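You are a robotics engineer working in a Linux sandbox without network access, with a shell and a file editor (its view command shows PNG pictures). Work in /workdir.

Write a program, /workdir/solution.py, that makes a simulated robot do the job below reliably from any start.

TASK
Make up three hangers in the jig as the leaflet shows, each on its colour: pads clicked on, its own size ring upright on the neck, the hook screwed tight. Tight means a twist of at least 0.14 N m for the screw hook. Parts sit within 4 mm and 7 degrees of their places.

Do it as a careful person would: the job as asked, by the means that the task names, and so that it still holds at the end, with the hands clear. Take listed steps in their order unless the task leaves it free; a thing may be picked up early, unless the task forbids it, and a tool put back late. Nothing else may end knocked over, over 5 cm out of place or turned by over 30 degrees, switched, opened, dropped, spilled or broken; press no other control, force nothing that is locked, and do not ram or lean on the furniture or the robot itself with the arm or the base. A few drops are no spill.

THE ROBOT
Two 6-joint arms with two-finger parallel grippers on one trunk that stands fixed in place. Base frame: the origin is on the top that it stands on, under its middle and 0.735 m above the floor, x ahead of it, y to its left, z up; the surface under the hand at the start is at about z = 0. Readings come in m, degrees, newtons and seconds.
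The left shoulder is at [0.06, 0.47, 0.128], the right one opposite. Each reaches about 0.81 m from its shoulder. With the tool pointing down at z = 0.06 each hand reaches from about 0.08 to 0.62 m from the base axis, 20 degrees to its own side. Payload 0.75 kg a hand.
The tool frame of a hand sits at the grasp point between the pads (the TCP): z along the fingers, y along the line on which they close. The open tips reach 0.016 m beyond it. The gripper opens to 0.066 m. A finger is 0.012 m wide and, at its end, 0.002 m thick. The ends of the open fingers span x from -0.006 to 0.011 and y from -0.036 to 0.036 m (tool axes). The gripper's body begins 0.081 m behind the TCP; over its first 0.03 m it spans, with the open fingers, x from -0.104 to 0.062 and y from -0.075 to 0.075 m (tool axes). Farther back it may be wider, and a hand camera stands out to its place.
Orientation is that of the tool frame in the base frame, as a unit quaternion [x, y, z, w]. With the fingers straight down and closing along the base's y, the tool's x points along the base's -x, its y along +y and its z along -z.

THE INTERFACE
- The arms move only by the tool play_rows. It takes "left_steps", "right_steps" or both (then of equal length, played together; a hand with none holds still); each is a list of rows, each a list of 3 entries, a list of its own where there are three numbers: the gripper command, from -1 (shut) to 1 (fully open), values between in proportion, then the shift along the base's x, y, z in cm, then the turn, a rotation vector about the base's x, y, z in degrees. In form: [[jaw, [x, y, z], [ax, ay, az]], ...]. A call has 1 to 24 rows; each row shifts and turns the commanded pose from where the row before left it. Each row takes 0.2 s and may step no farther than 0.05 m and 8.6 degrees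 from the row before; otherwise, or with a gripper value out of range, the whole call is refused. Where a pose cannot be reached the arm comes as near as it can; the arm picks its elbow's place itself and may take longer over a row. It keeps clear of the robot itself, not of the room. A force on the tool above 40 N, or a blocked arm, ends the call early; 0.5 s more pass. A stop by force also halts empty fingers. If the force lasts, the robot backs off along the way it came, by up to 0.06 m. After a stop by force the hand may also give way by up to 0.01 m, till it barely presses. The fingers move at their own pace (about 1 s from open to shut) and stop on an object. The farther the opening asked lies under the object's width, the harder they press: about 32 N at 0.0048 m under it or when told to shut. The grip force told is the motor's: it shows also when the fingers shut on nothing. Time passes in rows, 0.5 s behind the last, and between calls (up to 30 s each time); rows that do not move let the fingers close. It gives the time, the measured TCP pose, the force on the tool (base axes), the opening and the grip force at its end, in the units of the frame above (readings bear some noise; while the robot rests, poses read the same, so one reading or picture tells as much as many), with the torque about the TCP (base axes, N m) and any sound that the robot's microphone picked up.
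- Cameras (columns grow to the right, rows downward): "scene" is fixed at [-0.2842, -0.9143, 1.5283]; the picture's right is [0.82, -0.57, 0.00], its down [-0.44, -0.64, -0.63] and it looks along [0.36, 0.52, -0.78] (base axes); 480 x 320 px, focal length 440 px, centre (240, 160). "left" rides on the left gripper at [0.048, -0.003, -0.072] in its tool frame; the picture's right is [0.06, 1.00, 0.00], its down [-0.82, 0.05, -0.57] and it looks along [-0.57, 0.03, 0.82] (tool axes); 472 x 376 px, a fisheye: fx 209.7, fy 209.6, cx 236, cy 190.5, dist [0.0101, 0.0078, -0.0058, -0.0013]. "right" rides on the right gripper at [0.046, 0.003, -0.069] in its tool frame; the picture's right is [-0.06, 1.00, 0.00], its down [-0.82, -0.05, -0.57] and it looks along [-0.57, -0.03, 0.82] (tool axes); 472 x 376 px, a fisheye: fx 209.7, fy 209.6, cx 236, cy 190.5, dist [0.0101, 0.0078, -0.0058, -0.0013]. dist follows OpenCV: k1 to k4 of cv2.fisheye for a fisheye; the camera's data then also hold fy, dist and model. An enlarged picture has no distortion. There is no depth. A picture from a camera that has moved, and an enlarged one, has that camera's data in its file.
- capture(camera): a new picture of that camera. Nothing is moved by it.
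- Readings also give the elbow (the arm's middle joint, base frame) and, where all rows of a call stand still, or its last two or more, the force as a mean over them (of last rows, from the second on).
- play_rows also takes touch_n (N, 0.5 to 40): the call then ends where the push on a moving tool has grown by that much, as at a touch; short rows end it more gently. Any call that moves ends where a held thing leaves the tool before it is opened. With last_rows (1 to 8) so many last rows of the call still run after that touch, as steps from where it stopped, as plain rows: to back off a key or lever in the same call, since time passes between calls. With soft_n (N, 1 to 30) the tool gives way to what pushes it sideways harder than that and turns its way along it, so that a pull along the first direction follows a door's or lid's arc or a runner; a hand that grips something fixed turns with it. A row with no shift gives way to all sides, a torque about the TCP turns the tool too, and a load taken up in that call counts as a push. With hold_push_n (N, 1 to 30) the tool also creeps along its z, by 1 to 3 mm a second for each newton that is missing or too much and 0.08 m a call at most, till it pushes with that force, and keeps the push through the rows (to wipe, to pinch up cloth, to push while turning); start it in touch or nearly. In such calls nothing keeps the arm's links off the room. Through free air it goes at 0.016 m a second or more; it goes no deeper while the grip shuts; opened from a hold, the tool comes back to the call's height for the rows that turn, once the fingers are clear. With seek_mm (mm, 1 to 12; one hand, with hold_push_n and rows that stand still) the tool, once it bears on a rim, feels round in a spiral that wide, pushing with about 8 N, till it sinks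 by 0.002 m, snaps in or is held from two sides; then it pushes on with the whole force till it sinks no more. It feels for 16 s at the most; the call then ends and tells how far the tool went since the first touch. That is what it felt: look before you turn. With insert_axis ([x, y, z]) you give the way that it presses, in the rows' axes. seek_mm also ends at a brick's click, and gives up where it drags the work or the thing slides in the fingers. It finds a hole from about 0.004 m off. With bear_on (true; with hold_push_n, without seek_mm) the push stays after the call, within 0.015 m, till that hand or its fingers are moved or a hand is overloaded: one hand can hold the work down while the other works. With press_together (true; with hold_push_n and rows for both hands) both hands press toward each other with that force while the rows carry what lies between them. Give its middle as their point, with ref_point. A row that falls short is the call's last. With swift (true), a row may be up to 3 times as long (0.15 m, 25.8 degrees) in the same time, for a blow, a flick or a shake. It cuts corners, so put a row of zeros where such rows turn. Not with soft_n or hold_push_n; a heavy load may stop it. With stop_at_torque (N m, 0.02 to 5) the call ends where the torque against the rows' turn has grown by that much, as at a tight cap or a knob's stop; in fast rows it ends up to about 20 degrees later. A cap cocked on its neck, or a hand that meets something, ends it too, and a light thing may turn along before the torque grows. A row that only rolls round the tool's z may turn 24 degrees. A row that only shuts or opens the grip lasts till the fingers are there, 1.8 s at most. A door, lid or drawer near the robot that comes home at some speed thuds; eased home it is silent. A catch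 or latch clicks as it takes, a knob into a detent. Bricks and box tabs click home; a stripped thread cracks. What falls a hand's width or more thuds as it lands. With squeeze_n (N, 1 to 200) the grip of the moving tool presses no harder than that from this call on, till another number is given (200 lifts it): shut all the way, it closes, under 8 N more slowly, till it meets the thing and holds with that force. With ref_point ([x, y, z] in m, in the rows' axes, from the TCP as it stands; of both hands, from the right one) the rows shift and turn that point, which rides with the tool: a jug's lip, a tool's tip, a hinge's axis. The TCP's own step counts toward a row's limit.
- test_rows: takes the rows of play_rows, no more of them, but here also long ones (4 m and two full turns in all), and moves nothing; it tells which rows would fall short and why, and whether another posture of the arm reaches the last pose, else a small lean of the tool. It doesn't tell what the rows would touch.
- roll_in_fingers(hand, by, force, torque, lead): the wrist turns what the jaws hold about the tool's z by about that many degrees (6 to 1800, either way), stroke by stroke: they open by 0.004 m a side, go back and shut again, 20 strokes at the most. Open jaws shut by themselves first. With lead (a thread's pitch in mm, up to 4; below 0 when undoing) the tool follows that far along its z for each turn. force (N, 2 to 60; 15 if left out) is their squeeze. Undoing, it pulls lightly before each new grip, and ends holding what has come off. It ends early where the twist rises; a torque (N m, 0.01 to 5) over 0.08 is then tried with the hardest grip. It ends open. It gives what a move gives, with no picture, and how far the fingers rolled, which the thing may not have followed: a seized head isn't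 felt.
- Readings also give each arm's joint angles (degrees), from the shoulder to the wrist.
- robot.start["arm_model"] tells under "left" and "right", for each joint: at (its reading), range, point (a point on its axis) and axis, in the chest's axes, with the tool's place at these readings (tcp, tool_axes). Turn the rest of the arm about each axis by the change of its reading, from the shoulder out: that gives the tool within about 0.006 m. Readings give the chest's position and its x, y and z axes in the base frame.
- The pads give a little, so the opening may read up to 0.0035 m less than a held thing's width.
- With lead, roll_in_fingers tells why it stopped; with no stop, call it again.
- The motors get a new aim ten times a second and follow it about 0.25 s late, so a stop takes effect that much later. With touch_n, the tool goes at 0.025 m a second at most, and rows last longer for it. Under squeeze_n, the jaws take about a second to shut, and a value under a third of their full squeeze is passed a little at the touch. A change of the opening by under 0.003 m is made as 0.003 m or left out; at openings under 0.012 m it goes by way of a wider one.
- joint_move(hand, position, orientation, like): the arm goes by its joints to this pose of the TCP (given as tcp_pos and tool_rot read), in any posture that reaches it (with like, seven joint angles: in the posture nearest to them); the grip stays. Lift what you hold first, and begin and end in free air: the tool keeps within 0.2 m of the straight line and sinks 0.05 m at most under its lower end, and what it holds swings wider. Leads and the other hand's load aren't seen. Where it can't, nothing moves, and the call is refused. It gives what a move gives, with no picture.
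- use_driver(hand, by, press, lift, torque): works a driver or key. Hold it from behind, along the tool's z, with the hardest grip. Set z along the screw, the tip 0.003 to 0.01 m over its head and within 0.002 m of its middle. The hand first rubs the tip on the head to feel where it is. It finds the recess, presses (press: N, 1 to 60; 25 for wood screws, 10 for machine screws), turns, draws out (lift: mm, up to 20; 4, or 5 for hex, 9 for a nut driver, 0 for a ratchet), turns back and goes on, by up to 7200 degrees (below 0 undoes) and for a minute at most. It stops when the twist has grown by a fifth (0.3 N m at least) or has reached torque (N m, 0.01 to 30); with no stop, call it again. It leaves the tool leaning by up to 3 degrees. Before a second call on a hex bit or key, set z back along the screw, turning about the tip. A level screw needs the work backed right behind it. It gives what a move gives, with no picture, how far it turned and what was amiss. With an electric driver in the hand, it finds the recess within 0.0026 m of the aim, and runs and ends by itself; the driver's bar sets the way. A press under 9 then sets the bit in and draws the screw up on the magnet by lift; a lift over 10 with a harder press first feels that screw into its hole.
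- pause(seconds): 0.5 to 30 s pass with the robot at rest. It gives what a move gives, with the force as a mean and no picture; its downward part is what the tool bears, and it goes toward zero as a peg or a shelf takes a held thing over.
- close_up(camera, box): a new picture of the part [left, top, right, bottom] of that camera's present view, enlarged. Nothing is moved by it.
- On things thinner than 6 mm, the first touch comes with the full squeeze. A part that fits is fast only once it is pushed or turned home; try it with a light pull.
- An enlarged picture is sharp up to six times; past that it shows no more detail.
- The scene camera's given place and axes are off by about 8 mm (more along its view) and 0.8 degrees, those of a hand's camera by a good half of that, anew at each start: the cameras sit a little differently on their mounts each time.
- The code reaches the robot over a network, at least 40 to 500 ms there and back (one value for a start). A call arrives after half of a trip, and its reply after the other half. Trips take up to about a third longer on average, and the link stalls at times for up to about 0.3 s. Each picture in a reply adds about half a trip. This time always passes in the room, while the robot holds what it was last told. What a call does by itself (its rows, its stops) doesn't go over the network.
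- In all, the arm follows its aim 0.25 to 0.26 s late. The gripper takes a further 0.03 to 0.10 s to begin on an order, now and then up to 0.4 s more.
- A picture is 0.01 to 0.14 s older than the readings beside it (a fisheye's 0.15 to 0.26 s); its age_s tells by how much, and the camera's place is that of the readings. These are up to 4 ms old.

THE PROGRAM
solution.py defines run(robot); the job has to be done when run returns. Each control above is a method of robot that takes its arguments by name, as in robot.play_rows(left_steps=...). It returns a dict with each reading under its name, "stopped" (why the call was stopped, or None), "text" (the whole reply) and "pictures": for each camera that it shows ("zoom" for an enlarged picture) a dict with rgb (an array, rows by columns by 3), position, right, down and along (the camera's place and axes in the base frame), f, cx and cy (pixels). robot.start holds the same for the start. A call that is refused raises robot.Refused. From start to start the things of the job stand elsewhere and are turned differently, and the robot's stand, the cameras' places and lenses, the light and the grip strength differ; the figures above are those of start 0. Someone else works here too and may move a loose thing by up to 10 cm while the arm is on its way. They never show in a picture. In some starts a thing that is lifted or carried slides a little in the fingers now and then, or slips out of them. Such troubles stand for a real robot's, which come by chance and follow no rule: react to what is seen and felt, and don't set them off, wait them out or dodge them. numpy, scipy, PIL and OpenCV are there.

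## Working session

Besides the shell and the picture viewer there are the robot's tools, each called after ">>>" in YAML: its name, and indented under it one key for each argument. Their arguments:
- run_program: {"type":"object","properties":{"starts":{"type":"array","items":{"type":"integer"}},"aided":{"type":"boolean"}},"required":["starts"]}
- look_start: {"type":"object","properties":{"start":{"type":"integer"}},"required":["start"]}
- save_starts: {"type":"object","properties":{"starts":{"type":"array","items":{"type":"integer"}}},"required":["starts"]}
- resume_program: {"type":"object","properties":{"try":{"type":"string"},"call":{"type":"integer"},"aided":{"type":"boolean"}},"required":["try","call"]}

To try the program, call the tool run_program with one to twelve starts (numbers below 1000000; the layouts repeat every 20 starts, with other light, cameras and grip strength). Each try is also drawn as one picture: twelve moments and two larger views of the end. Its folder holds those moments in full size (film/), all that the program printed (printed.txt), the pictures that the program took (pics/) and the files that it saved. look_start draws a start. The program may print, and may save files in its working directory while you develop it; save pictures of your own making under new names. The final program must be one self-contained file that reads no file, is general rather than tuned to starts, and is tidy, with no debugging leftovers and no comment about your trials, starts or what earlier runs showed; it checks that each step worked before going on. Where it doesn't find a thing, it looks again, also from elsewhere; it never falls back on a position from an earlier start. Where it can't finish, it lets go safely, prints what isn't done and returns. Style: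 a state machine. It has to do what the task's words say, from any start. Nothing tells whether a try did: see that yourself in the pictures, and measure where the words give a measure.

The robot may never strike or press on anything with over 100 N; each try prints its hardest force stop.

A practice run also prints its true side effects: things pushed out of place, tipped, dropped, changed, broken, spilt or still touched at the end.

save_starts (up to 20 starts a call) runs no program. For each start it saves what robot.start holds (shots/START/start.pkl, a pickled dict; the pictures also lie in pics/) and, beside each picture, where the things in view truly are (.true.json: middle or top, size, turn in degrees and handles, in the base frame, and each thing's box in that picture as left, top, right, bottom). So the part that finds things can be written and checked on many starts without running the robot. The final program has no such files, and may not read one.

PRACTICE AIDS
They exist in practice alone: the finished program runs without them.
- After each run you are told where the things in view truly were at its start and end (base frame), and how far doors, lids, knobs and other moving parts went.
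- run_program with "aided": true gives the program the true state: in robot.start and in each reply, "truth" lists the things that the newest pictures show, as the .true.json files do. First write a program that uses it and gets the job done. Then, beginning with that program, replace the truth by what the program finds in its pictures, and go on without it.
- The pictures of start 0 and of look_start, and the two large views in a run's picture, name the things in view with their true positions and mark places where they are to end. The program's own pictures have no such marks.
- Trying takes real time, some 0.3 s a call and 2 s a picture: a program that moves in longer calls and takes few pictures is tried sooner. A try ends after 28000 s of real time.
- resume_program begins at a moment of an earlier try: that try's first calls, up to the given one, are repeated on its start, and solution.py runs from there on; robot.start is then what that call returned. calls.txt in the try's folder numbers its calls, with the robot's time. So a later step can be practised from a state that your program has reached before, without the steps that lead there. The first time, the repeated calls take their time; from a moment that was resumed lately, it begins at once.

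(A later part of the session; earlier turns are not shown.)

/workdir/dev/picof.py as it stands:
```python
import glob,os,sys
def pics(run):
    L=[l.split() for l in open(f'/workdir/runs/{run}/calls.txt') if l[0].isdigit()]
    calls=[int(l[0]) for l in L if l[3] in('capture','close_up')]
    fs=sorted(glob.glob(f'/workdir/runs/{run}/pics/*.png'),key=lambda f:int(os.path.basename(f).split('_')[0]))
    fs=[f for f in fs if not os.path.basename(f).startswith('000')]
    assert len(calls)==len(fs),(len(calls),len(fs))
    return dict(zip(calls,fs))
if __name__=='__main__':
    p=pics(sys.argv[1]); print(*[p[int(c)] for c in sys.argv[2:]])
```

View /workdir/view/t.png

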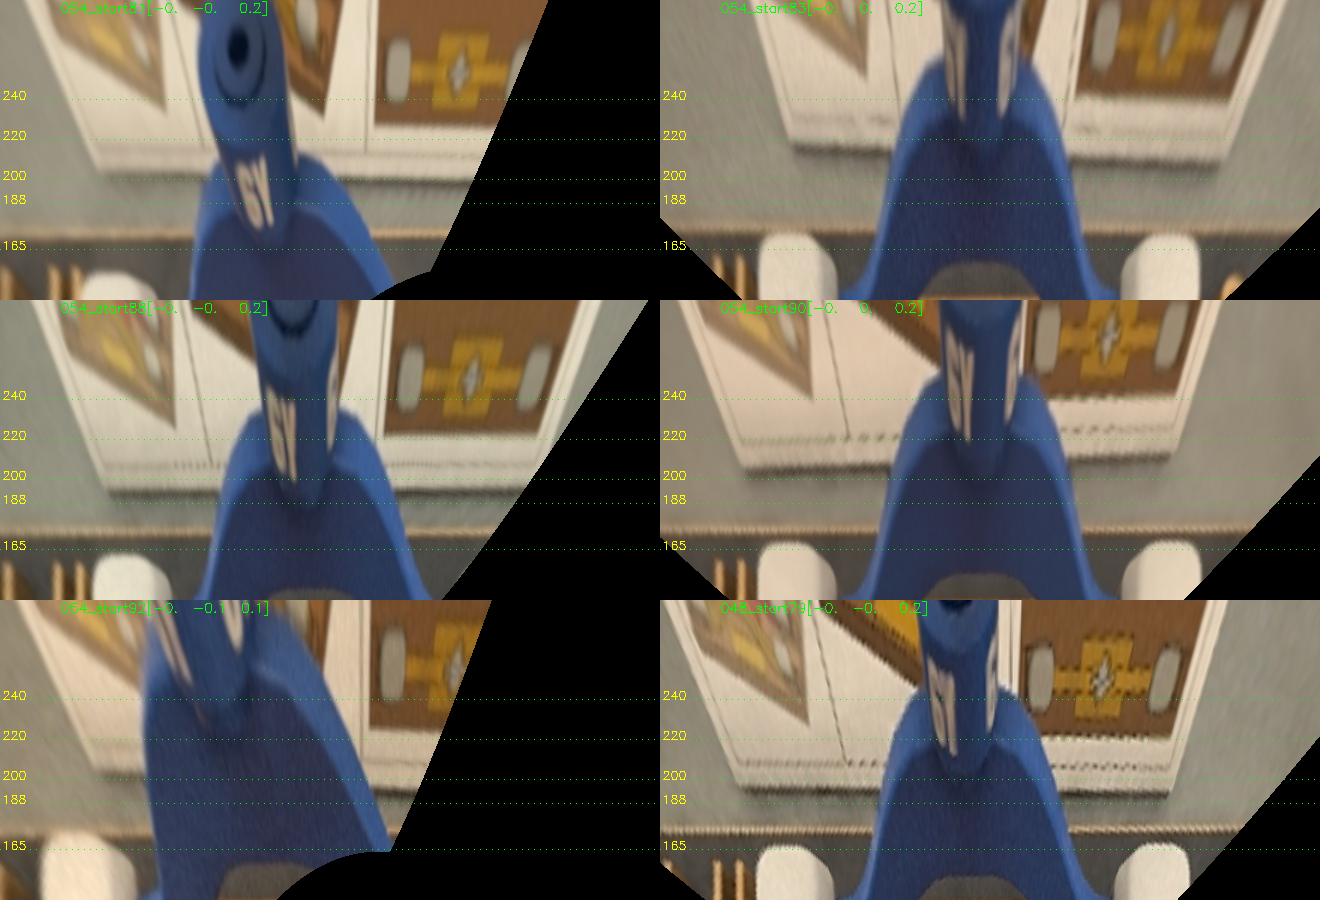

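```bash
cd /workdir; grep -n -A22 "^class View" src/b_vision.py; grep -n -A48 "^class Fit" src/b_vision.py; cat runs/091_start125/pics/743_right.json 2>/dev/null | head -c 500; python3 dev/picof.py 091_start125 691 692 695 699 700
```

```text
8:class View:
9-    """A picture. Its frame has x to the right, y down and z along the line of sight."""
10-
11-    def __init__(self, picture):
12-        self.rgb = np.asarray(picture["rgb"])
13-        self.frame = pose(picture["position"], Rotation.from_matrix(np.column_stack(
14-            [picture["right"], picture["down"], picture["along"]])).as_matrix())
15-        self.focal = np.array([picture["f"], picture.get("fy", picture["f"])])
16-        self.middle = np.array([picture["cx"], picture["cy"]]) - 0.5
17-        self.dist = np.asarray(picture["dist"]) if picture.get("model") == "fisheye" else None
18-        self.height, self.width = self.rgb.shape[:2]
19-        self.screens = []
20-
21-    def bend(self, theta):
22-        return theta * (1 + sum(k * theta ** (2 * n + 2) for n, k in enumerate(self.dist)))
23-
24-    def project(self, local):
25-        """Pixels of points that are given in the camera's frame."""
26-        if self.dist is None:
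27-            scale = 1 / np.maximum(local[..., 2], 1e-4)
28-        else:
29-            radius = np.maximum(np.hypot(local[..., 0], local[..., 1]), 1e-9)
30-            scale = self.bend(np.minimum(np.arctan2(radius, local[..., 2]), 1.4)) / radius
163:class Fit:
164-    """Moves a pivot, and the shapes that ride on it, till their edges lie on those in the views.
165-
166-    spread holds the doubt of the first guess, along (m) and about (degrees) the pivot's axes.
167-    reaches are the widths of the search in pixels, one for each round. parts lists the shapes
168-    with their poses on the pivot, or gives that list for a view.
169-    """
170-
171-    def __init__(self, views, parts, pivot, spread, reaches, others=(), only=None, pitch=5.0):
172-        sigma = np.concatenate([spread[:3], np.radians(spread[3:])])
173-        self.pivot = pivot = tidy(pivot)
174-        for reach in reaches:
175-            self.outlines = []
176-            for view in views:
177-                riders = parts(view) if callable(parts) else parts
178-                placed = [(shape, self.pivot @ place) for shape, place in riders]
179-                for n, (shape, place) in enumerate(placed):
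180-                    rest = [*placed[:n], *placed[n + 1:], *others]
181-                    outline = Outline(view, shape, place, rest, pitch, only)
182-                    outline.find(reach)
183-                    outline.riding = put(riders[n][1], outline.local)
184-                    self.outlines.append(outline)
185-            self.count = sum(len(outline.pixels) for outline in self.outlines)
186-            self.share, self.doubt = 0.0, np.diag(sigma ** 2)
187-            self.misses = np.full(self.count, np.inf)
188-            if self.count < 8:
189-                break
190-            self.settle(pivot, sigma, reach)
191-        self.motion = self.pivot @ inv(pivot)
192-
193-    def shifts(self, pivot):
194-        return np.concatenate([((o.view.pixels(put(pivot, o.riding)) - o.pixels) * o.across).sum(1)
195-                               for o in self.outlines])
196-
197-    def settle(self, start, sigma, reach):
198-        offsets = np.concatenate([outline.offsets for outline in self.outlines])
199-        strengths = np.concatenate([outline.strengths for outline in self.outlines])
200-        origin = self.pivot
201-        slope = np.column_stack([self.shifts(origin @ nudge(step)) for step in np.eye(6) * 1e-5]) * 1e5
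202-        moved = inv(start) @ origin
203-        before = np.concatenate([moved[:3, 3], np.radians(turn_of(moved))])
204-        change = np.zeros(6)
205-        for width in np.geomspace(max(reach / 2, 1), max(reach / 10, 0.6), 10):
206-            miss = offsets - (slope @ change)[:, None]
207-            weight = strengths * np.exp(-0.5 * (miss / width) ** 2)
208-            weight /= weight.sum(1, keepdims=True) + 0.1
209-            scale = 1 / (4 * width ** 2)
210-            normal = scale * (slope.T * weight.sum(1)) @ slope + np.diag(sigma ** -2.0)
211-            pull = scale * slope.T @ (weight * miss).sum(1) - (before + change) / sigma ** 2
{"position": [0.4156, 0.036, 0.2469], "right": [0.3398, -0.9398, -0.036], "down": [-0.9237, -0.3262, -0.201], "along": [0.1771, 0.1016, -0.979], "f": 209.7, "cx": 236.0, "cy": 190.5, "fy": 209.6, "dist": [0.0101, 0.0078, -0.0058, -0.0013], "model": "fisheye", "age_s": 0.173}/workdir/runs/091_start125/pics/743_right.png /workdir/runs/091_start125/pics/744_zoom.png /workdir/runs/091_start125/pics/747_zoom.png /workdir/runs/091_start125/pics/751_right.png /workdir/runs/091_start125/pics/752_zoom.png
```

```bash
cd /workdir; ls; ls src dev old; wc -l src/*.py solution.py
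```

```text
dev
old
pics
runs
shots
solution.py
src
start0
view
dev:
__pycache__
an1.py
an2.py
boot.py
build.py
bundle.py
calls.py
catch.sh
cmdtrack.py
e1.py
e40.py
ed.py
ev.py
exp.py
fing.pkl
follow.pkl
from.sh
grid.py
h_plan.py
harness.py
hookfits.gz
hooks.py
kin.pkl
kin0.py
lib.py
m1.py
md.py
mont.py
mounts.pkl
padcol.pkl
padfit.gz
pads.gz
parts.py
picof.py
pm.py
probe.sh
probe2.sh
probe3.sh
probe4.sh
probe5.py
runup.sh
scenes.pkl
sp.sh
st.py
st2.py
stops.py
stub.sh
survey.pkl
sv.py
syn.py
t1.py
t10.py
t11.py
t12.py
t13.py
t14.py
t15.py
t16.py
t17.py
t18.py
t19.py
t2.py
t20.py
t21.py
t22.py
t23.py
t24.py
t25.py
t26.py
t27.py
t28.py
t29.py
t3.py
t30.py
t31.py
t32.py
t33.py
t34.py
t35.py
t36.py
t37.py
t38.py
t39.py
t4.py
t5.py
t50.py
t51.py
t52.py
t53.py
t54.py
t55.py
t56.py
t57.py
t58.py
t59.py
t6.py
t60.py
t61.py
t62.py
t63.py
t64.py
t65.py
t66.py
t67.py
t68.py
t69.py
t7.py
t70.py
t71.py
t8.py
t9.py
tile.py
tr.sh
truth.py
tv.py
vis.py
vs.sh
yaw.sh

old:
f_arm_v1.py
final_a.py
final_b.py
final_c.py
h_plan.py
src_final_b
src_redo
src_runup

src:
__pycache__
a_geometry.py
b_vision.py
c_models.py
d_parts.py
e_kinematics.py
f_arm.py
g_setup.py
h_kinds.py
i_find.py
j_plan.py
k_job.py
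   207 src/a_geometry.py
   216 src/b_vision.py
    77 src/c_models.py
    99 src/d_parts.py
   209 src/e_kinematics.py
   388 src/f_arm.py
    90 src/g_setup.py
   101 src/h_kinds.py
   327 src/i_find.py
   149 src/j_plan.py
   728 src/k_job.py
  2587 solution.py
  5178 total
```

```bash
cd /workdir; cat src/k_job.py
```

```text
from j_plan import *  # DEV


# ---------------------------------------------------------------------------------------------
# The job
# ---------------------------------------------------------------------------------------------

NAMES = {YELLOW: "yellow", RED: "red", BLUE: "blue"}
THREAD_DEPTH, THREAD_PITCH = 6 * MM, 1 * MM
TWIST = 0.32
PATIENCE = 14
SURVEY_SPOTS = [(0, 330), (0, 200), (-110, -60), (110, -60), (110, -220), (-110, -220), (-110, -380), (110, -380),
                (-170, 90), (120, 90), (-130, 440), (110, 440), (-230, -150), (-200, 260)]

# Heights over a seat, in mm: where the way in starts, where it aims, and under which the part has entered.
ENTRIES = {"hanger": (18, -2.5, 5), "pad": (15, 0.5, 5), "ring": (24, 8.5, 12.5), "hook": (26, 3.5, 9.6)}

# How a hanger can stand in the jig: upright, fallen against a rail, or with one end up on its stop.
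# Each stance is a pose on the seat, the doubt of that pose, and how much better it has to fit than upright does.
SNUG, SLACK = np.array([(0.8, 0.5, 0.1, 0.3, 0.05, 0.2), (4, 2.5, 0.7, 2.5, 0.3, 1.2)]) * (MM, MM, MM, 1, 1, 1)
SEATED = [(np.eye(4), SNUG, 0), *((spin(X * lean), SNUG, 0.08) for lean in (-7.5, 7.5))]
END_UP = [(pose(np.array([7 * end, 0, 6]) * MM, turn(Y * -2.45 * end)), SLACK, 0.1) for end in (-1, 1)]
OUT_OF_SIGHT = pose(-Z)


class Seat:
    """Where one part belongs. holder is the seat of the hanger that carries it.

    fast tells that the part is clicked on or screwed tight; doubted, that a hanger needs a good look.
    """

    def __init__(self, name, kind, colour, offset, holder=None):
        self.name, self.kind, self.colour, self.offset = name, kind, colour, offset
        self.holder = holder or self
        self.part = None
        self.fast = self.done = self.doubted = False
        self.setbacks = self.presses = 0

    @property
    def home(self):
        """Where the seat is meant to be."""
        return self.offset if self.holder is self else self.holder.offset @ self.offset

    @property
    def place(self):
        """Where the seat is, as its hanger stands."""
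        return self.offset if self.holder is self else self.holder.part.place @ self.offset

    def misfit(self, place):
        """How far, and by how many degrees, a part at that pose is off the seat."""
        if self.kind in (RING_KIND, HOOK_KIND):
            return norm((place - self.place)[:3, 3]), angle(place[:3, 2], self.place[:3, 2])
        return min((gap(self.place @ twin, place) for twin in self.kind.twins), key=lambda off: off[1])

    def takes(self, place, distance, degrees):
        return np.less(self.misfit(place), (distance, degrees)).all()

    def yaw(self, place):
        return heading((inv(self.place) @ place)[:3, 0])

    def height(self, place):
        return (inv(self.place) @ place)[2, 3]

    def at(self, height, yaw):
        """A pose on the seat's axis."""
        return self.place @ pose(Z * height, turn(Z * yaw))

    def nearest(self, place):
        """The right pose on the seat that is turned the least from this one."""
        return min(self.place @ self.kind.twins, key=lambda twin: gap(twin, place)[1])

    def perches(self, place):
        """The ways in which a part that was left about there may have come to sit."""
        if self.kind is HOOK_KIND:
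            cocked = [about(put(place, -Z * STUB * MM), turn(turn(Z * way) @ X * 22)) for way in range(0, 360, 60)]
            return ([place @ spin(Z * yaw) for yaw in range(0, 360, 20)]
                    + [tilt @ place @ twin for tilt in cocked for twin in self.kind.twins])
        return [place] + [lifted(place, 5 * MM) @ about(self.kind.middle, turn(way * 16)) for way in (X, -X, Y, -Y)]


def make_seats():
    seats = []
    for colour, k in PATCHES.items():
        name = f"{NAMES[colour]} hanger"
        hanger = Seat(name, HANGER_KIND, colour, pose(np.array([k * PITCH, 0, PLATE_TOP]) * MM, turn(Z * 90)))
        seats += [hanger, Seat(f"ring of the {name}", RING_KIND, colour, pose(Z * COLLAR_TOP * MM), hanger),
                  Seat(f"hook of the {name}", HOOK_KIND, ANY, pose(Z * NECK_TOP * MM), hanger)]
        seats += [Seat(f"{'left' if end > 0 else 'right'} pad of the {name}", PAD_KIND, ANY,
                       pose(np.array([end * PEG_AT, 0, ARM_TOP - CHANNEL_TOP]) * MM), hanger) for end in (-1, 1)]
    return seats


class Job:
    """The state machine. Each state is a method that returns the next one, or raises Trouble."""

    def __init__(self, robot):
        self.link = Link(robot)
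        self.arms = [Arm(self.link, side) for side in SHOULDERS]
        self.seats = make_seats()
        self.holders = [seat for seat in self.seats if seat.holder is seat]
        self.scene = self.arm = self.seat = self.move = self.held = self.lost_at = self.paused = None
        self.troubles = self.surveys = 0
        self.inspected = False

    def run(self, state):
        while state:
            try:
                state = state()
            except Trouble as trouble:
                print(f"{state.__name__}: {trouble}")
                self.troubles += 1
                if self.arm:
                    self.arm.note_mishap()
                if self.seat:
                    self.seat.setbacks += 1
                    self.seat.holder.doubted = True
                state = None if state == self.finish else self.recover if self.troubles < 40 else self.finish
        undone = [seat.name for seat in self.seats if not seat.done]
        print("Not done: " + ", ".join(undone) if undone else "All three hangers are made up.")

    # Things that several states do

    def room(self, *without):
        """What is in the way, with an allowance for parts that are yet to be found."""
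        room = self.scene.room(*without)
        if any(kind is HANGER_KIND for kind, _ in self.scene.missing()):
            room.heights = np.maximum(room.heights, 0.11)
        return room

    def use(self, arm):
        """Parks the arm that is at work, if it is the other one."""
        if self.arm not in (arm, None):
            self.arm.travel(self.room(), park(self.arm))
        self.arm = arm

    def watch(self, spot, distance, slant=0, side=None):
        """Brings the handier camera to bear on a spot. Tells whether either could be."""
        room = self.room()
        options = [(*arm.viewpoint(room, spot, distance, slant, side), arm) for arm in self.arms]
        cost, joints, arm = min(options, key=lambda option: option[0] + (option[2] is not self.arm))
        if np.isfinite(cost):
            self.use(arm)
            arm.travel(room, joints)
            arm.grip(WIDE)
        return np.isfinite(cost)

    def overview(self):
        return self.arm.overview(self.scene.items())

    def close_view(self, part):
        return self.arm.look(None if part.kind is HANGER_KIND else put(part.place, part.kind.hull))

    def forget(self, part):
        self.scene.parts.remove(part)
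        self.lost_at = part.centre
        for seat in self.seats:
            if seat.part is part:
                seat.part, seat.done = None, False
                self.stow_riders(seat)

    def loose(self):
        return [part for part in self.scene.parts if not any(seat.part is part for seat in self.seats)]

    def riders(self, holder):
        """The seats on a hanger that have their parts."""
        return [seat for seat in self.seats if seat.holder is holder is not seat and seat.part]

    def stow_riders(self, holder):
        """What sits on a hanger leaves the jig with it, and is checked anew when that is back."""
        for seat in self.riders(holder):
            seat.part.place, seat.done = OUT_OF_SIGHT, False

    def place_hanger(self, holder, place):
        motion = place @ inv(holder.part.place)
        for seat in [holder, *self.riders(holder)]:
            seat.part.place = tidy(motion @ seat.part.place)

    def follow_hanger(self, holder, views, stances=SEATED):
        """Fits a hanger in the jig, with the pads that are fast on it. Returns how much of it was seen."""
        hanger, best = holder.part, None
        pads = [seat for seat in self.riders(holder) if seat.kind is PAD_KIND and seat.fast]
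        shapes = [(hanger.shape, np.eye(4)), *((PAD, seat.offset) for seat in pads)]
        others = self.scene.items(hanger, *(seat.part for seat in pads))
        for way, spread, handicap in stances:
            fit = Fit(views, shapes, holder.nearest(hanger.place) @ way, spread, (14, 7, 4, 3), others)
            fit.rank = fit.share - handicap
            if best is None or fit.rank > best.rank:
                best = fit
            if best.rank > 0.88:
                break
        if best.count < 30:
            return 0.0
        holder.doubted |= best.share < 0.62
        if best.share > 0.5:
            self.place_hanger(holder, best.pivot)
        return best.share

    def is_holding(self):
        return self.arm.width > 1 * MM and abs(self.arm.width - self.move.width) < 4.5 * MM

    def feel_grip(self):
        if not self.is_holding():
            raise Trouble(f"the {self.move.part.kind.name} is not in the fingers")

    def look_in_hand(self):
        """Notes how the part sits in the fingers, between which it may have slid. Returns the fit."""
        part = self.move.part
        self.feel_grip()
        part.place = expected = self.arm.tool @ self.held
        view = self.close_view(part)
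        axes = view.tool[:3, :3]
        fit = self.scene.match(view, part, [expected], np.array([2, 0.7, 2]) * MM, (3, 5, 3), 3 * MM, axes=axes)
        if fit.score < part.kind.least_share + 0.2:
            slid = [about(put(view.tool, TIP), turn(axes[:, 1] * tilt)) @ expected for tilt in range(-30, 31, 10)]
            wider = self.scene.match(view, part, slid, np.array([5, 1, 5]) * MM, (5, 8, 5), 7 * MM, axes=axes)
            doubt = 0.05 + gap(wider.place, expected)[1] / 300 + 0.1 * (part.kind is HOOK_KIND)
            fit = wider if wider.good and wider.score - doubt > fit.score else fit
        part.place = fit.place if fit.good else expected
        self.held = inv(view.tool) @ part.place
        return fit

    def tool_for(self, goal):
        """The tool pose that brings the part to a goal, as it now sits in the fingers."""
        tool = goal @ inv(self.held)
        if not self.arm.limbs_clear(self.scene.ground, self.arm.kinematics.joints(backed(tool, APPROACH)), 0.03):
            raise Trouble(f"the {self.move.part.kind.name} has tipped too far in the fingers")
        return tool

    def let_go(self):
        arm = self.arm
        arm.grip(min(arm.width + 0.012, WIDE))
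        self.held = None
        arm.slide(backed(arm.tool, APPROACH))

    # States: getting to know the place

    def calibrate(self):
        for arm in self.arms:
            calibrate_camera(arm)
        for arm in self.arms:
            calibrate_joints(arm)
            arm.follow([park(arm)])
        self.scene = Scene(self.arms)
        return self.survey

    def survey(self):
        """Looks over the table, again and again from other places, till no part is missing."""
        spots = [np.array([x, y, BOARD_TOP]) * MM for x, y in SURVEY_SPOTS]
        if self.lost_at is not None:
            self.search_seats()
            spots = sorted([self.lost_at * (X + Y) + Z * BOARD_TOP * MM, *spots],
                           key=lambda spot: norm(spot - self.lost_at))
        self.surveys += 1
        for distance, slant, offset in ((0.28, 0, 0), (0.24, 24, 0.08), (0.3, 30, -0.08)):
            for spot in spots:
                if not self.scene.missing():
                    return self.choose
                spot = spot + turn(Z * 55 * self.surveys) @ X * offset
                on_jig = self.lost_at is not None and abs(spot[1]) < 0.25
                if self.watch(spot, distance, slant):
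                    self.scene.search(self.arm, spot, (14 * MM, 42 * MM) if on_jig else (14 * MM,))
        return self.choose

    def search_seats(self):
        """A part that was lost near its seat may have come to rest on it."""
        for seat in self.seats:
            if (seat.holder is not seat and seat.holder.part and not seat.part
                    and self.scene.lacks(seat.kind, seat.colour) and norm(seat.place[:3, 3] - self.lost_at) < 0.07
                    and self.watch(put(seat.place, seat.kind.middle), 0.22, 36)):
                self.follow_hanger(seat.holder, [self.overview()])
                places = [place for height in (3, 15) for place in seat.perches(lifted(seat.place, height * MM))]
                part = self.scene.examine(self.arm, seat.kind, seat.colour, places)
                if part and part.top_known and seat.takes(part.place, 9 * MM, 10):
                    seat.part, seat.fast = part, seat.kind is RING_KIND

    def make_room(self):
        """Moves aside the small parts that would be hard to get at once the jig is full."""
        full = Room([(seat.kind.shapes[seat.colour], seat.home) for seat in self.seats], self.scene.ground)
        for part in self.loose():
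            if part.chances_to_shift and (ease(self.arms, full, part)
                                          > ease(self.arms, self.scene.room(part), part) + 2 * REGRIP):
                part.chances_to_shift -= 1
                self.move = plan_move(self.arms, self.scene, [part])
                if self.move:
                    return self.approach
            part.chances_to_shift = 0
        return self.choose

    def read_ring(self):
        """Reads the lettering of a ring, which tells its top from its bottom."""
        ring = self.move.part
        standing = abs(ring.place[2, 2]) > 0.6
        for side in (None, 0, 120, 240, 60, 180, 300):
            if self.watch(ring.centre, 0.18, 48 if standing else 0 if side is None else 24, side):
                self.overview()
                view = self.close_view(ring)
                if not self.scene.confirm(view, ring):
                    self.forget(ring)
                    return self.survey
                self.scene.read_top(view, ring)
                if ring.top_known:
                    return self.choose
        ring.top_known = True
        return self.choose

    def choose(self):
        """Takes the next step of the leaflet: hangers, then pads, then rings, then hooks."""
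        if any(part.chances_to_shift for part in self.loose()):
            return self.make_room
        if self.paused:
            return self.resume
        for holder in self.holders:
            if holder.part and holder.doubted and holder.setbacks < PATIENCE:
                self.seat = holder
                return self.review
        seats = [seat for seat in self.seats
                 if not seat.done and seat.setbacks < PATIENCE and (seat.holder is seat or seat.holder.part)]
        if not seats:
            return self.inspect
        self.seat = seat = min(seats, key=lambda seat: (KINDS.index(seat.kind), -round(seat.place[1, 3], 1),
                                                        -seat.place[0, 3]))
< truncated lines 322-403 >
...e.frees.chances_to_shift = 2
        return self.choose

    def resume(self):
        """Goes on with the hanger that was held aside."""
        self.use(self.paused[2].arm)
        self.arms, self.seat, self.move, self.held = self.paused
        self.paused = None
        self.feel_grip()
        return self.carry

    def carry(self):
        """Brings the part over its goal, and looks at both."""
        move, part, arm = self.move, self.move.part, self.arm
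        room = self.scene.room(part)
        goals = move.goal @ part.kind.twins
        costs = strain(arm, room, lifted(goals, 3 * MM) @ inv(self.held), move.width)
        if np.isinf(costs.min()):
            raise Trouble("the grip does not suit the goal")
        move.goal = goals[np.argmin(costs)]
        arm.travel(room, arm.kinematics.joints(lifted(move.goal, 0.03) @ inv(self.held)),
                   put(self.held, part.kind.points))
        return self.insert if move.final else self.put_down

    def put_down(self):
        part, goal, arm = self.move.part, self.move.goal, self.arm
        self.look_in_hand()
        tool = self.tool_for(goal)
        arm.slide(lifted(tool, 0.012))
        arm.slide(lifted(tool, -1 * MM), 0.004)
        self.feel_grip()
        part.place = part.kind.settled(goal, self.scene.ground) if aslant(goal) else goal
        self.let_go()
        return self.choose

    # States: fitting it

    def sight_seat(self):
        """Looks at the seat and at the part in the hand. Returns the tool pose that joins them."""
        seat, part = self.seat, self.move.part
        part.place = self.arm.tool @ self.held
        view = self.overview()
        close = self.look_in_hand().view
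        if seat.holder is not seat:
            self.follow_hanger(seat.holder, [view, close])
        return self.tool_for(seat.at(0, seat.yaw(self.move.goal)))

    def insert(self):
        """Dips the part towards its seat, each time a little elsewhere, till it enters."""
        seat, part, arm = self.seat, self.move.part, self.arm
        start, aim, entered = np.multiply(ENTRIES[part.kind.name], MM)
        self.link.sounds.clear()
        blocked = 0
        for attempt in range(24):
            home, axis = self.sight_seat(), seat.place[:3, 2]
            offset = turn(Z * 137.5 * attempt) @ X * 0.55 * MM * math.sqrt(max(attempt - 1, 0))
            hover = pose(offset + axis * start) @ home
            arm.slide(hover)
            if self.height_over_seat() > start + 4 * MM:
                blocked += 1
            else:
                arm.slide(pose(offset + axis * aim - arm.drift(hover)) @ home, 0.004)
                if self.link.heard("snap") or self.has_sunk_to(entered):
                    break
            arm.slide(pose(axis * (start + 8 * MM)) @ home)
            arm.anchor()
            if blocked > 2 + attempt / 2:
                raise Trouble(f"something is in the way of the {seat.name}")
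        else:
            raise Trouble(f"the {part.kind.name} does not enter")
        if part.kind is RING_KIND:
            arm.slide(pose(axis * 1.5 * MM) @ home, 0.004)
        elif part.kind is PAD_KIND:
            arm.shift(-axis * 5 * MM)
            arm.play([arm.neutral])
        elif part.kind is HOOK_KIND:
            self.start_thread()
        part.place = seat.at(THREAD_DEPTH * (part.kind is HOOK_KIND), seat.yaw(part.place))
        seat.part, seat.fast = part, part.kind in (HANGER_KIND, RING_KIND) or self.link.heard("snap")
        for rider in self.riders(seat):
            rider.part.place = rider.place
        self.let_go()
        return self.check

    def height_over_seat(self):
        self.feel_grip()
        return self.seat.height(self.arm.tool @ self.held)

    def has_sunk_to(self, height):
        """Whether the hand is low enough, and the part has not just slid or tipped between the fingers."""
        if self.height_over_seat() > height:
            return False
        self.look_in_hand()
        part = self.move.part
        return self.height_over_seat() < height and self.seat.takes(part.place, 2 * height, part.kind.slack + 4)

    def start_thread(self):
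        """Turns the hand back and forth under pressure, so that the thread catches with the hook in line.

        A hook gets tight facing as it did when it caught. One that has caught stays put while the fingers slip
        back, and is then turned in. One that has not goes along, and catches on its way forward.
        """
        part, arm = self.move.part, self.arm
        room = self.scene.room(part)
        for degrees in (20, 12):
            motion = about(put(arm.tool, self.held[:3, 3]), turn(Z * degrees))
            if np.isfinite(strain(arm, room, lifted(motion @ arm.tool, 3 * MM), self.move.width)):
                part.place = inv(motion) @ part.place
                arm.rock(motion)
                return

    def sight_part(self):
        """Finds the part on its seat, from where the arm is or else from other places.

        One view tells distance poorly, so a fast part that seems to be off is looked at from other sides too.
        """
        seat, part = self.seat, self.seat.part
        expected, found = inv(seat.place) @ part.place, False
        for side in (None, 180, 120, 240, 0):
            if side is not None and not self.watch(part.centre, 0.22, 48 if part.kind is HOOK_KIND else 24, side):
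                continue
            seen = self.follow_hanger(seat.holder, [self.overview()])
            if part.kind is HANGER_KIND:
                seat.doubted |= seen < 0.7
                return True
            if self.scene.match(self.close_view(part), part, seat.perches(seat.place @ expected), 2 * MM, (2, 2, 8),
                                5 * MM, favour=0.08 * (part.kind is HOOK_KIND)).good:
                found = True
                if not seat.fast or seat.takes(part.place, 3.5 * MM, part.kind.slack):
                    break
        return found

    def check(self):
        """Sees how the part sits, and what is left to do about it."""
        seat, part = self.seat, self.seat.part
        seen = self.sight_part() and seat.misfit(part.place)[0] < (16 if part.kind is HOOK_KIND else 10) * MM
        if not (seen or seat.fast and part.kind in (PAD_KIND, HOOK_KIND)):
            self.forget(part)
            raise Trouble(f"the {seat.name} is not where it was put")
        if not seat.holder.takes(seat.holder.part.place, 3.5 * MM, 3.5) and seat.setbacks < PATIENCE - 3:
            seat.setbacks += 0.5
            seat.holder.doubted = True
            return self.choose
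        if not seat.fast and part.kind is HOOK_KIND and seat.takes(part.place, 10 * MM, 10):
            return self.screw
        if not seat.takes(part.place, 3.5 * MM + MM * (not seat.fast), part.kind.slack):
            distance, degrees = seat.misfit(part.place)
            if part.kind is RING_KIND or not seat.fast:
                seat.part = None
            raise Trouble(f"the {seat.name} is off by {distance / MM:.1f} mm and {degrees:.0f} degrees")
        if not seat.fast:
            return self.press
        seat.done = True
        return self.choose

    def press(self):
        """Presses a pad home with the shut fingertips."""
        seat, pad = self.seat, self.seat.part
        room = self.room()
        top = put(seat.place, Z * (PAD_TOP + 5) * MM)
        tools = np.array([pose(top, pointing(yaw, lean)) @ pose(-TIP)
                          for yaw in range(0, 360, 15) for lean in (0, 8, 16, 24)])
        tools = lifted(tools, 4 * MM)
        costs = np.array([strain(arm, room, tools, 0) + (arm is not self.arm) for arm in self.arms])
        costs += np.array([np.abs(arm.kinematics.joints(tools) - arm.joints).max(1) / 300 for arm in self.arms])
        if np.isinf(costs.min()):
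            raise Trouble("the pad is out of reach")
        arm, tool = np.unravel_index(np.argmin(costs), costs.shape)
        arm, tool = self.arms[arm], tools[tool]
        self.use(arm)
        arm.travel(room, arm.kinematics.joints(lifted(tool, 0.025)))
        arm.grip(0.003)
        arm.slide(tool, 0.006)
        self.link.sounds.clear()
        idle = arm.reading("ft_force")[2]
        for _ in range(20):
            if not arm.shift(-Z * 6 * MM) or self.link.heard("snap"):
                break
            push, astray = arm.reading("ft_force")[2] - idle, put(arm.tool, TIP) - top
            if push > 36 or push > 15 and (astray[2] > 3 * MM or norm(astray[:2]) > 9 * MM):
                break
        seat.fast = self.link.heard("snap")
        arm.slide(lifted(tool, 0.035))
        arm.grip(0.045)
        if not seat.fast:
            seat.presses += 1
            if seat.presses % 2 == 0:
                seat.part = None
            raise Trouble("the pad did not click")
        pad.place = seat.nearest(pad.place)
        return self.check

    def screw(self):
        """Turns a hook by its loop, half a turn at a time, till the twist has risen."""
        seat, hook = self.seat, self.seat.part
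        room = self.scene.room(hook)
        arm = min(self.arms, key=lambda arm: crown(arm, room, hook)[0] + 8 * (arm is not self.arm))
        self.use(arm)
        arm.opening = 0.025
        yaw, height = seat.yaw(hook.place), seat.height(hook.place)
        for stroke in range(17):
            hook.place = seat.at(max(height, 0), yaw)
            if seat.fast:
                seat.holder.doubted = True
                return self.choose
            tool = crown(arm, room, hook)[1]
            if tool is None:
                raise Trouble("the hook is out of reach")
            if stroke == 0:
                arm.travel(self.room(), arm.kinematics.joints(lifted(tool, 0.03)))
                self.follow_hanger(seat.holder, [self.overview()])
            arm.follow([arm.kinematics.joints(lifted(tool, 0.025))])
            arm.slide(tool, 0.006)
            arm.grip(0.005)
            before = arm.joints[5]
            seat.fast = arm.twist(min(188, JOINT_HIGH[5] - before), TWIST, 8 * MM)
            turned = arm.joints[5] - before - 8
            across = heading(inv(seat.place)[:3, :3] @ arm.tool[:3, 1]) + 90 + 5
            turned -= wrap(across - (yaw - turned), 180)
            yaw, height = yaw - turned, height - THREAD_PITCH * turned / 360
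            arm.grip(0.025)
            arm.slide(lifted(arm.tool, 0.025))
            arm.anchor()
        raise Trouble("the hook does not get tight")

    def review(self):
        """Takes a good look at how a hanger stands, from more places the less the first shows."""
        holder, views, seen = self.seat, [], 0
        for slant, side in ((44, 180), (0, None), (36, 120), (36, 240)):
            if seen < 0.78 - 0.04 * len(views) and self.watch(put(holder.place, Z * 0.06), 0.24, slant, side):
                views.append(self.overview())
                seen = self.follow_hanger(holder, views, SEATED + END_UP)
        if seen <= 0.5:
            self.forget(holder.part)
            raise Trouble(f"the {holder.name} is not in the jig")
        holder.done = holder.takes(holder.part.place, 3.5 * MM, 3.5)
        holder.doubted, holder.setbacks = not holder.done, 0 if holder.done else holder.setbacks + 1
        return self.straighten if 0 < holder.setbacks < PATIENCE else self.choose

    def straighten(self):
        """Takes a hanger that is askew in the jig by its arch, brings it over its slot and sets it down."""
        holder, hanger = self.seat, self.seat.part
        upright = holder.nearest(hanger.place)
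        costs = grip_costs(self.arms, self.scene.room(hanger), HANGER_KIND, np.array([upright, hanger.place])).sum(0)
        costs += HANGER_KIND.costs + [[arm is not self.arm] for arm in self.arms]
        if np.isinf(costs.min()):
            raise Trouble("the hanger cannot be got at")
        arm, grip = np.unravel_index(np.argmin(costs), costs.shape)
        arm, grip = self.arms[arm], HANGER_KIND.grips[grip]
        self.use(arm)
        arm.opening = 0.026
        arm.travel(self.room(), arm.kinematics.joints(backed(hanger.place @ grip, APPROACH)))
        self.overview()
        arm.slide(hanger.place @ grip, 0.006)
        arm.pinch()
        askew = inv(upright) @ hanger.place
        arm.slide(upright @ pose(Z * (askew[2, 3] + MM), turn(Y * turn_of(askew)[1])) @ grip, 0.002)
        arm.slide(lifted(upright @ grip, -2 * MM), 0.002)
        self.place_hanger(holder, upright)
        self.let_go()
        return self.review

    # States: mishaps, and the end

    def recover(self):
        """Frees the hand. What it holds is set down; what it has lost is looked for."""
        if self.scene is None:
            return self.calibrate if self.troubles < 3 else self.finish
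        arm = self.arm
        if arm is None:
            return self.choose
        if self.held is not None and self.is_holding():
            return self.unload
        if self.held is not None:
            self.move.part.place = arm.tool @ self.held
            self.forget(self.move.part)
            self.held = None
        arm.grip(min(max(arm.opening, arm.width + 0.012), WIDE))
        arm.withdraw(self.room())
        return self.survey if self.scene.missing() and self.lost_at is not None else self.choose

    def unload(self):
        """Finds the part in the hand a place to rest; failing that, lowers it where it is."""
        move, part, arm = self.move, self.move.part, self.arm
        room = self.scene.room(part)
        arm.withdraw(room)
        rests = np.array([*rest_places(room, self.scene.ground, part.kind, len(REST_SPOTS)), move.origin])
        costs = strain(arm, room, lifted(rests[:, None] @ part.kind.twins, 3 * MM) @ inv(self.held), move.width)
        costs[-1] += 2 * REGRIP
        if np.isfinite(costs).any() and move.unloadings < 2:
            move.unloadings += 1
            move.goal, move.final = rests[np.argmin(costs.min(1))], False
            return self.carry
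        self.lay_down()
        self.forget(part)
        return self.survey

    def lay_down(self):
        arm, part = self.arm, self.move.part
        drop = self.scene.room(part).headroom(arm.tool, put(self.held, part.kind.points), 0)
        arm.follow(arm.line(arm.tool, lifted(arm.tool, -float(drop))), touch_n=12)
        part.place = arm.tool @ self.held
        self.let_go()

    def inspect(self):
        """Looks once more at every hanger, as work on one can disturb another."""
        if self.inspected:
            return self.finish
        self.inspected = True
        for holder in self.holders:
            holder.doubted = True
        return self.choose

    def finish(self):
        if self.paused:
            self.resume()
        if self.held is not None:
            self.lay_down()
        if self.arm:
            self.arm.withdraw(self.room())
            self.use(None)


def run(robot):
    job = Job(robot)
    job.run(job.calibrate)
```

```bash
cd /workdir; sed -n 318,406p src/k_job.py
```

```text
        if not seats:
            return self.inspect
        self.seat = seat = min(seats, key=lambda seat: (KINDS.index(seat.kind), -round(seat.place[1, 3], 1),
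                                                        -seat.place[0, 3]))
        if seat.part:
            return self.check
        parts = [part for part in self.loose() if part.kind is seat.kind and part.colour == seat.colour]
        if not parts:
            seat.setbacks += 4
            return self.survey
        parts = [part for part in parts if seat.misfit(part.place)[0] < 0.02] or parts
        goals = seat.place[None]
        if seat.kind is HOOK_KIND:
            yaws = range(0, 180, 180 if seat.setbacks < PATIENCE / 2 else 15)
            goals = np.array([seat.at(THREAD_DEPTH, yaw) for yaw in yaws])
        self.move = plan_move(self.arms, self.scene, parts, goals) or self.clearing(parts)
        seat.setbacks += 0.5
        return self.approach if self.move.part.top_known else self.read_ring

    def clearing(self, parts):
        """A move that takes a loose part, or else a hanger, away from those that cannot be got at."""
        for other in self.loose():
            if other not in parts and min(norm(other.centre - part.centre) for part in parts) < 0.09:
                move = plan_move(self.arms, self.scene, [other])
                if move:
                    return move
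        lifts = [(plan_lift(self.arms, self.scene, holder.part, [seat.part for seat in self.riders(holder)], part),
                  holder) for holder in self.holders if holder.part for part in parts]
        if not any(np.isfinite(move.cost) for move, _ in lifts):
            self.forget(parts[0])
            raise Trouble(f"there is no way to fetch the {self.seat.name}")
        self.seat.setbacks += 1
        move, self.seat = min(lifts, key=lambda lift: lift[0].cost)
        self.seat.part, self.seat.done = None, False
        return move

    # States: fetching a part

    def approach(self):
        move, part, arm = self.move, self.move.part, self.move.arm
        self.use(arm)
        arm.opening = min(move.width + 0.014, WIDE)
        arm.travel(self.room(), arm.kinematics.joints(backed(part.place @ move.grip, APPROACH + 5 * MM)))
        expected, view = part.place, self.overview()
        if not self.scene.confirm(view if part.kind is HANGER_KIND else self.close_view(part), part):
            arm.note_mishap()
            self.forget(part)
            return self.survey
        room, tool = self.scene.room(part), lifted(part.place @ move.grip, 1.5 * MM)
        if gap(expected, part.place)[0] > 8 * MM or np.isinf(strain(arm, room, tool, move.width)):
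            return self.choose
        if not room.admits(tool, arm.opening, 2 * MM, 0):
            arm.grip(move.width + 7 * MM)
        return self.grasp

    def grasp(self):
        move, part, arm = self.move, self.move.part, self.arm
        move.origin, tool = part.place, part.place @ move.grip
        if not (arm.slide(backed(tool, 0.012)) and arm.slide(tool, 0.004)):
            raise Trouble("the fingers ran into something")
        arm.pinch()
        self.feel_grip()
        held = inv(arm.tool) @ part.place
        self.held = pose(-Y * (held @ move.grip)[1, 3]) @ held
        if part.kind is HANGER_KIND and move.final:
            self.stow_riders(self.seat)
        arm.slide(lifted(arm.tool, APPROACH))
        if self.look_in_hand().score < part.kind.least_share - 0.2 and self.troubles < 12:
            self.lay_down()
            self.forget(part)
            raise Trouble(f"the {part.kind.name} does not hang as it was taken")
        return self.hold_aside if move.frees else self.carry

    def hold_aside(self):
        """Keeps a hanger up out of the way, and leaves the table to the other hand."""
        move, hanger, arm = self.move, self.move.part, self.arm
        room, spot = self.scene.room(hanger), arm.kinematics.tool(park(arm))[:3, 3]
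        postures = arm.kinematics.joints(np.array([pose(spot, turn(Z * yaw) @ arm.tool[:3, :3])
                                                   for yaw in range(0, 360, 15)]))
        merits = leeway(postures).clip(None, 15) - np.abs(postures - arm.joints).max(1) / 20
        arm.travel(room, postures[np.argmax(merits)], put(self.held, hanger.kind.points))
        self.feel_grip()
        hanger.place = arm.tool @ self.held
        self.paused = self.arms, self.seat, move, self.held
        self.arms, self.arm, self.held = [other for other in self.arms if other is not arm], None, None
        move.frees.chances_to_shift = 2
        return self.choose

    def resume(self):
```

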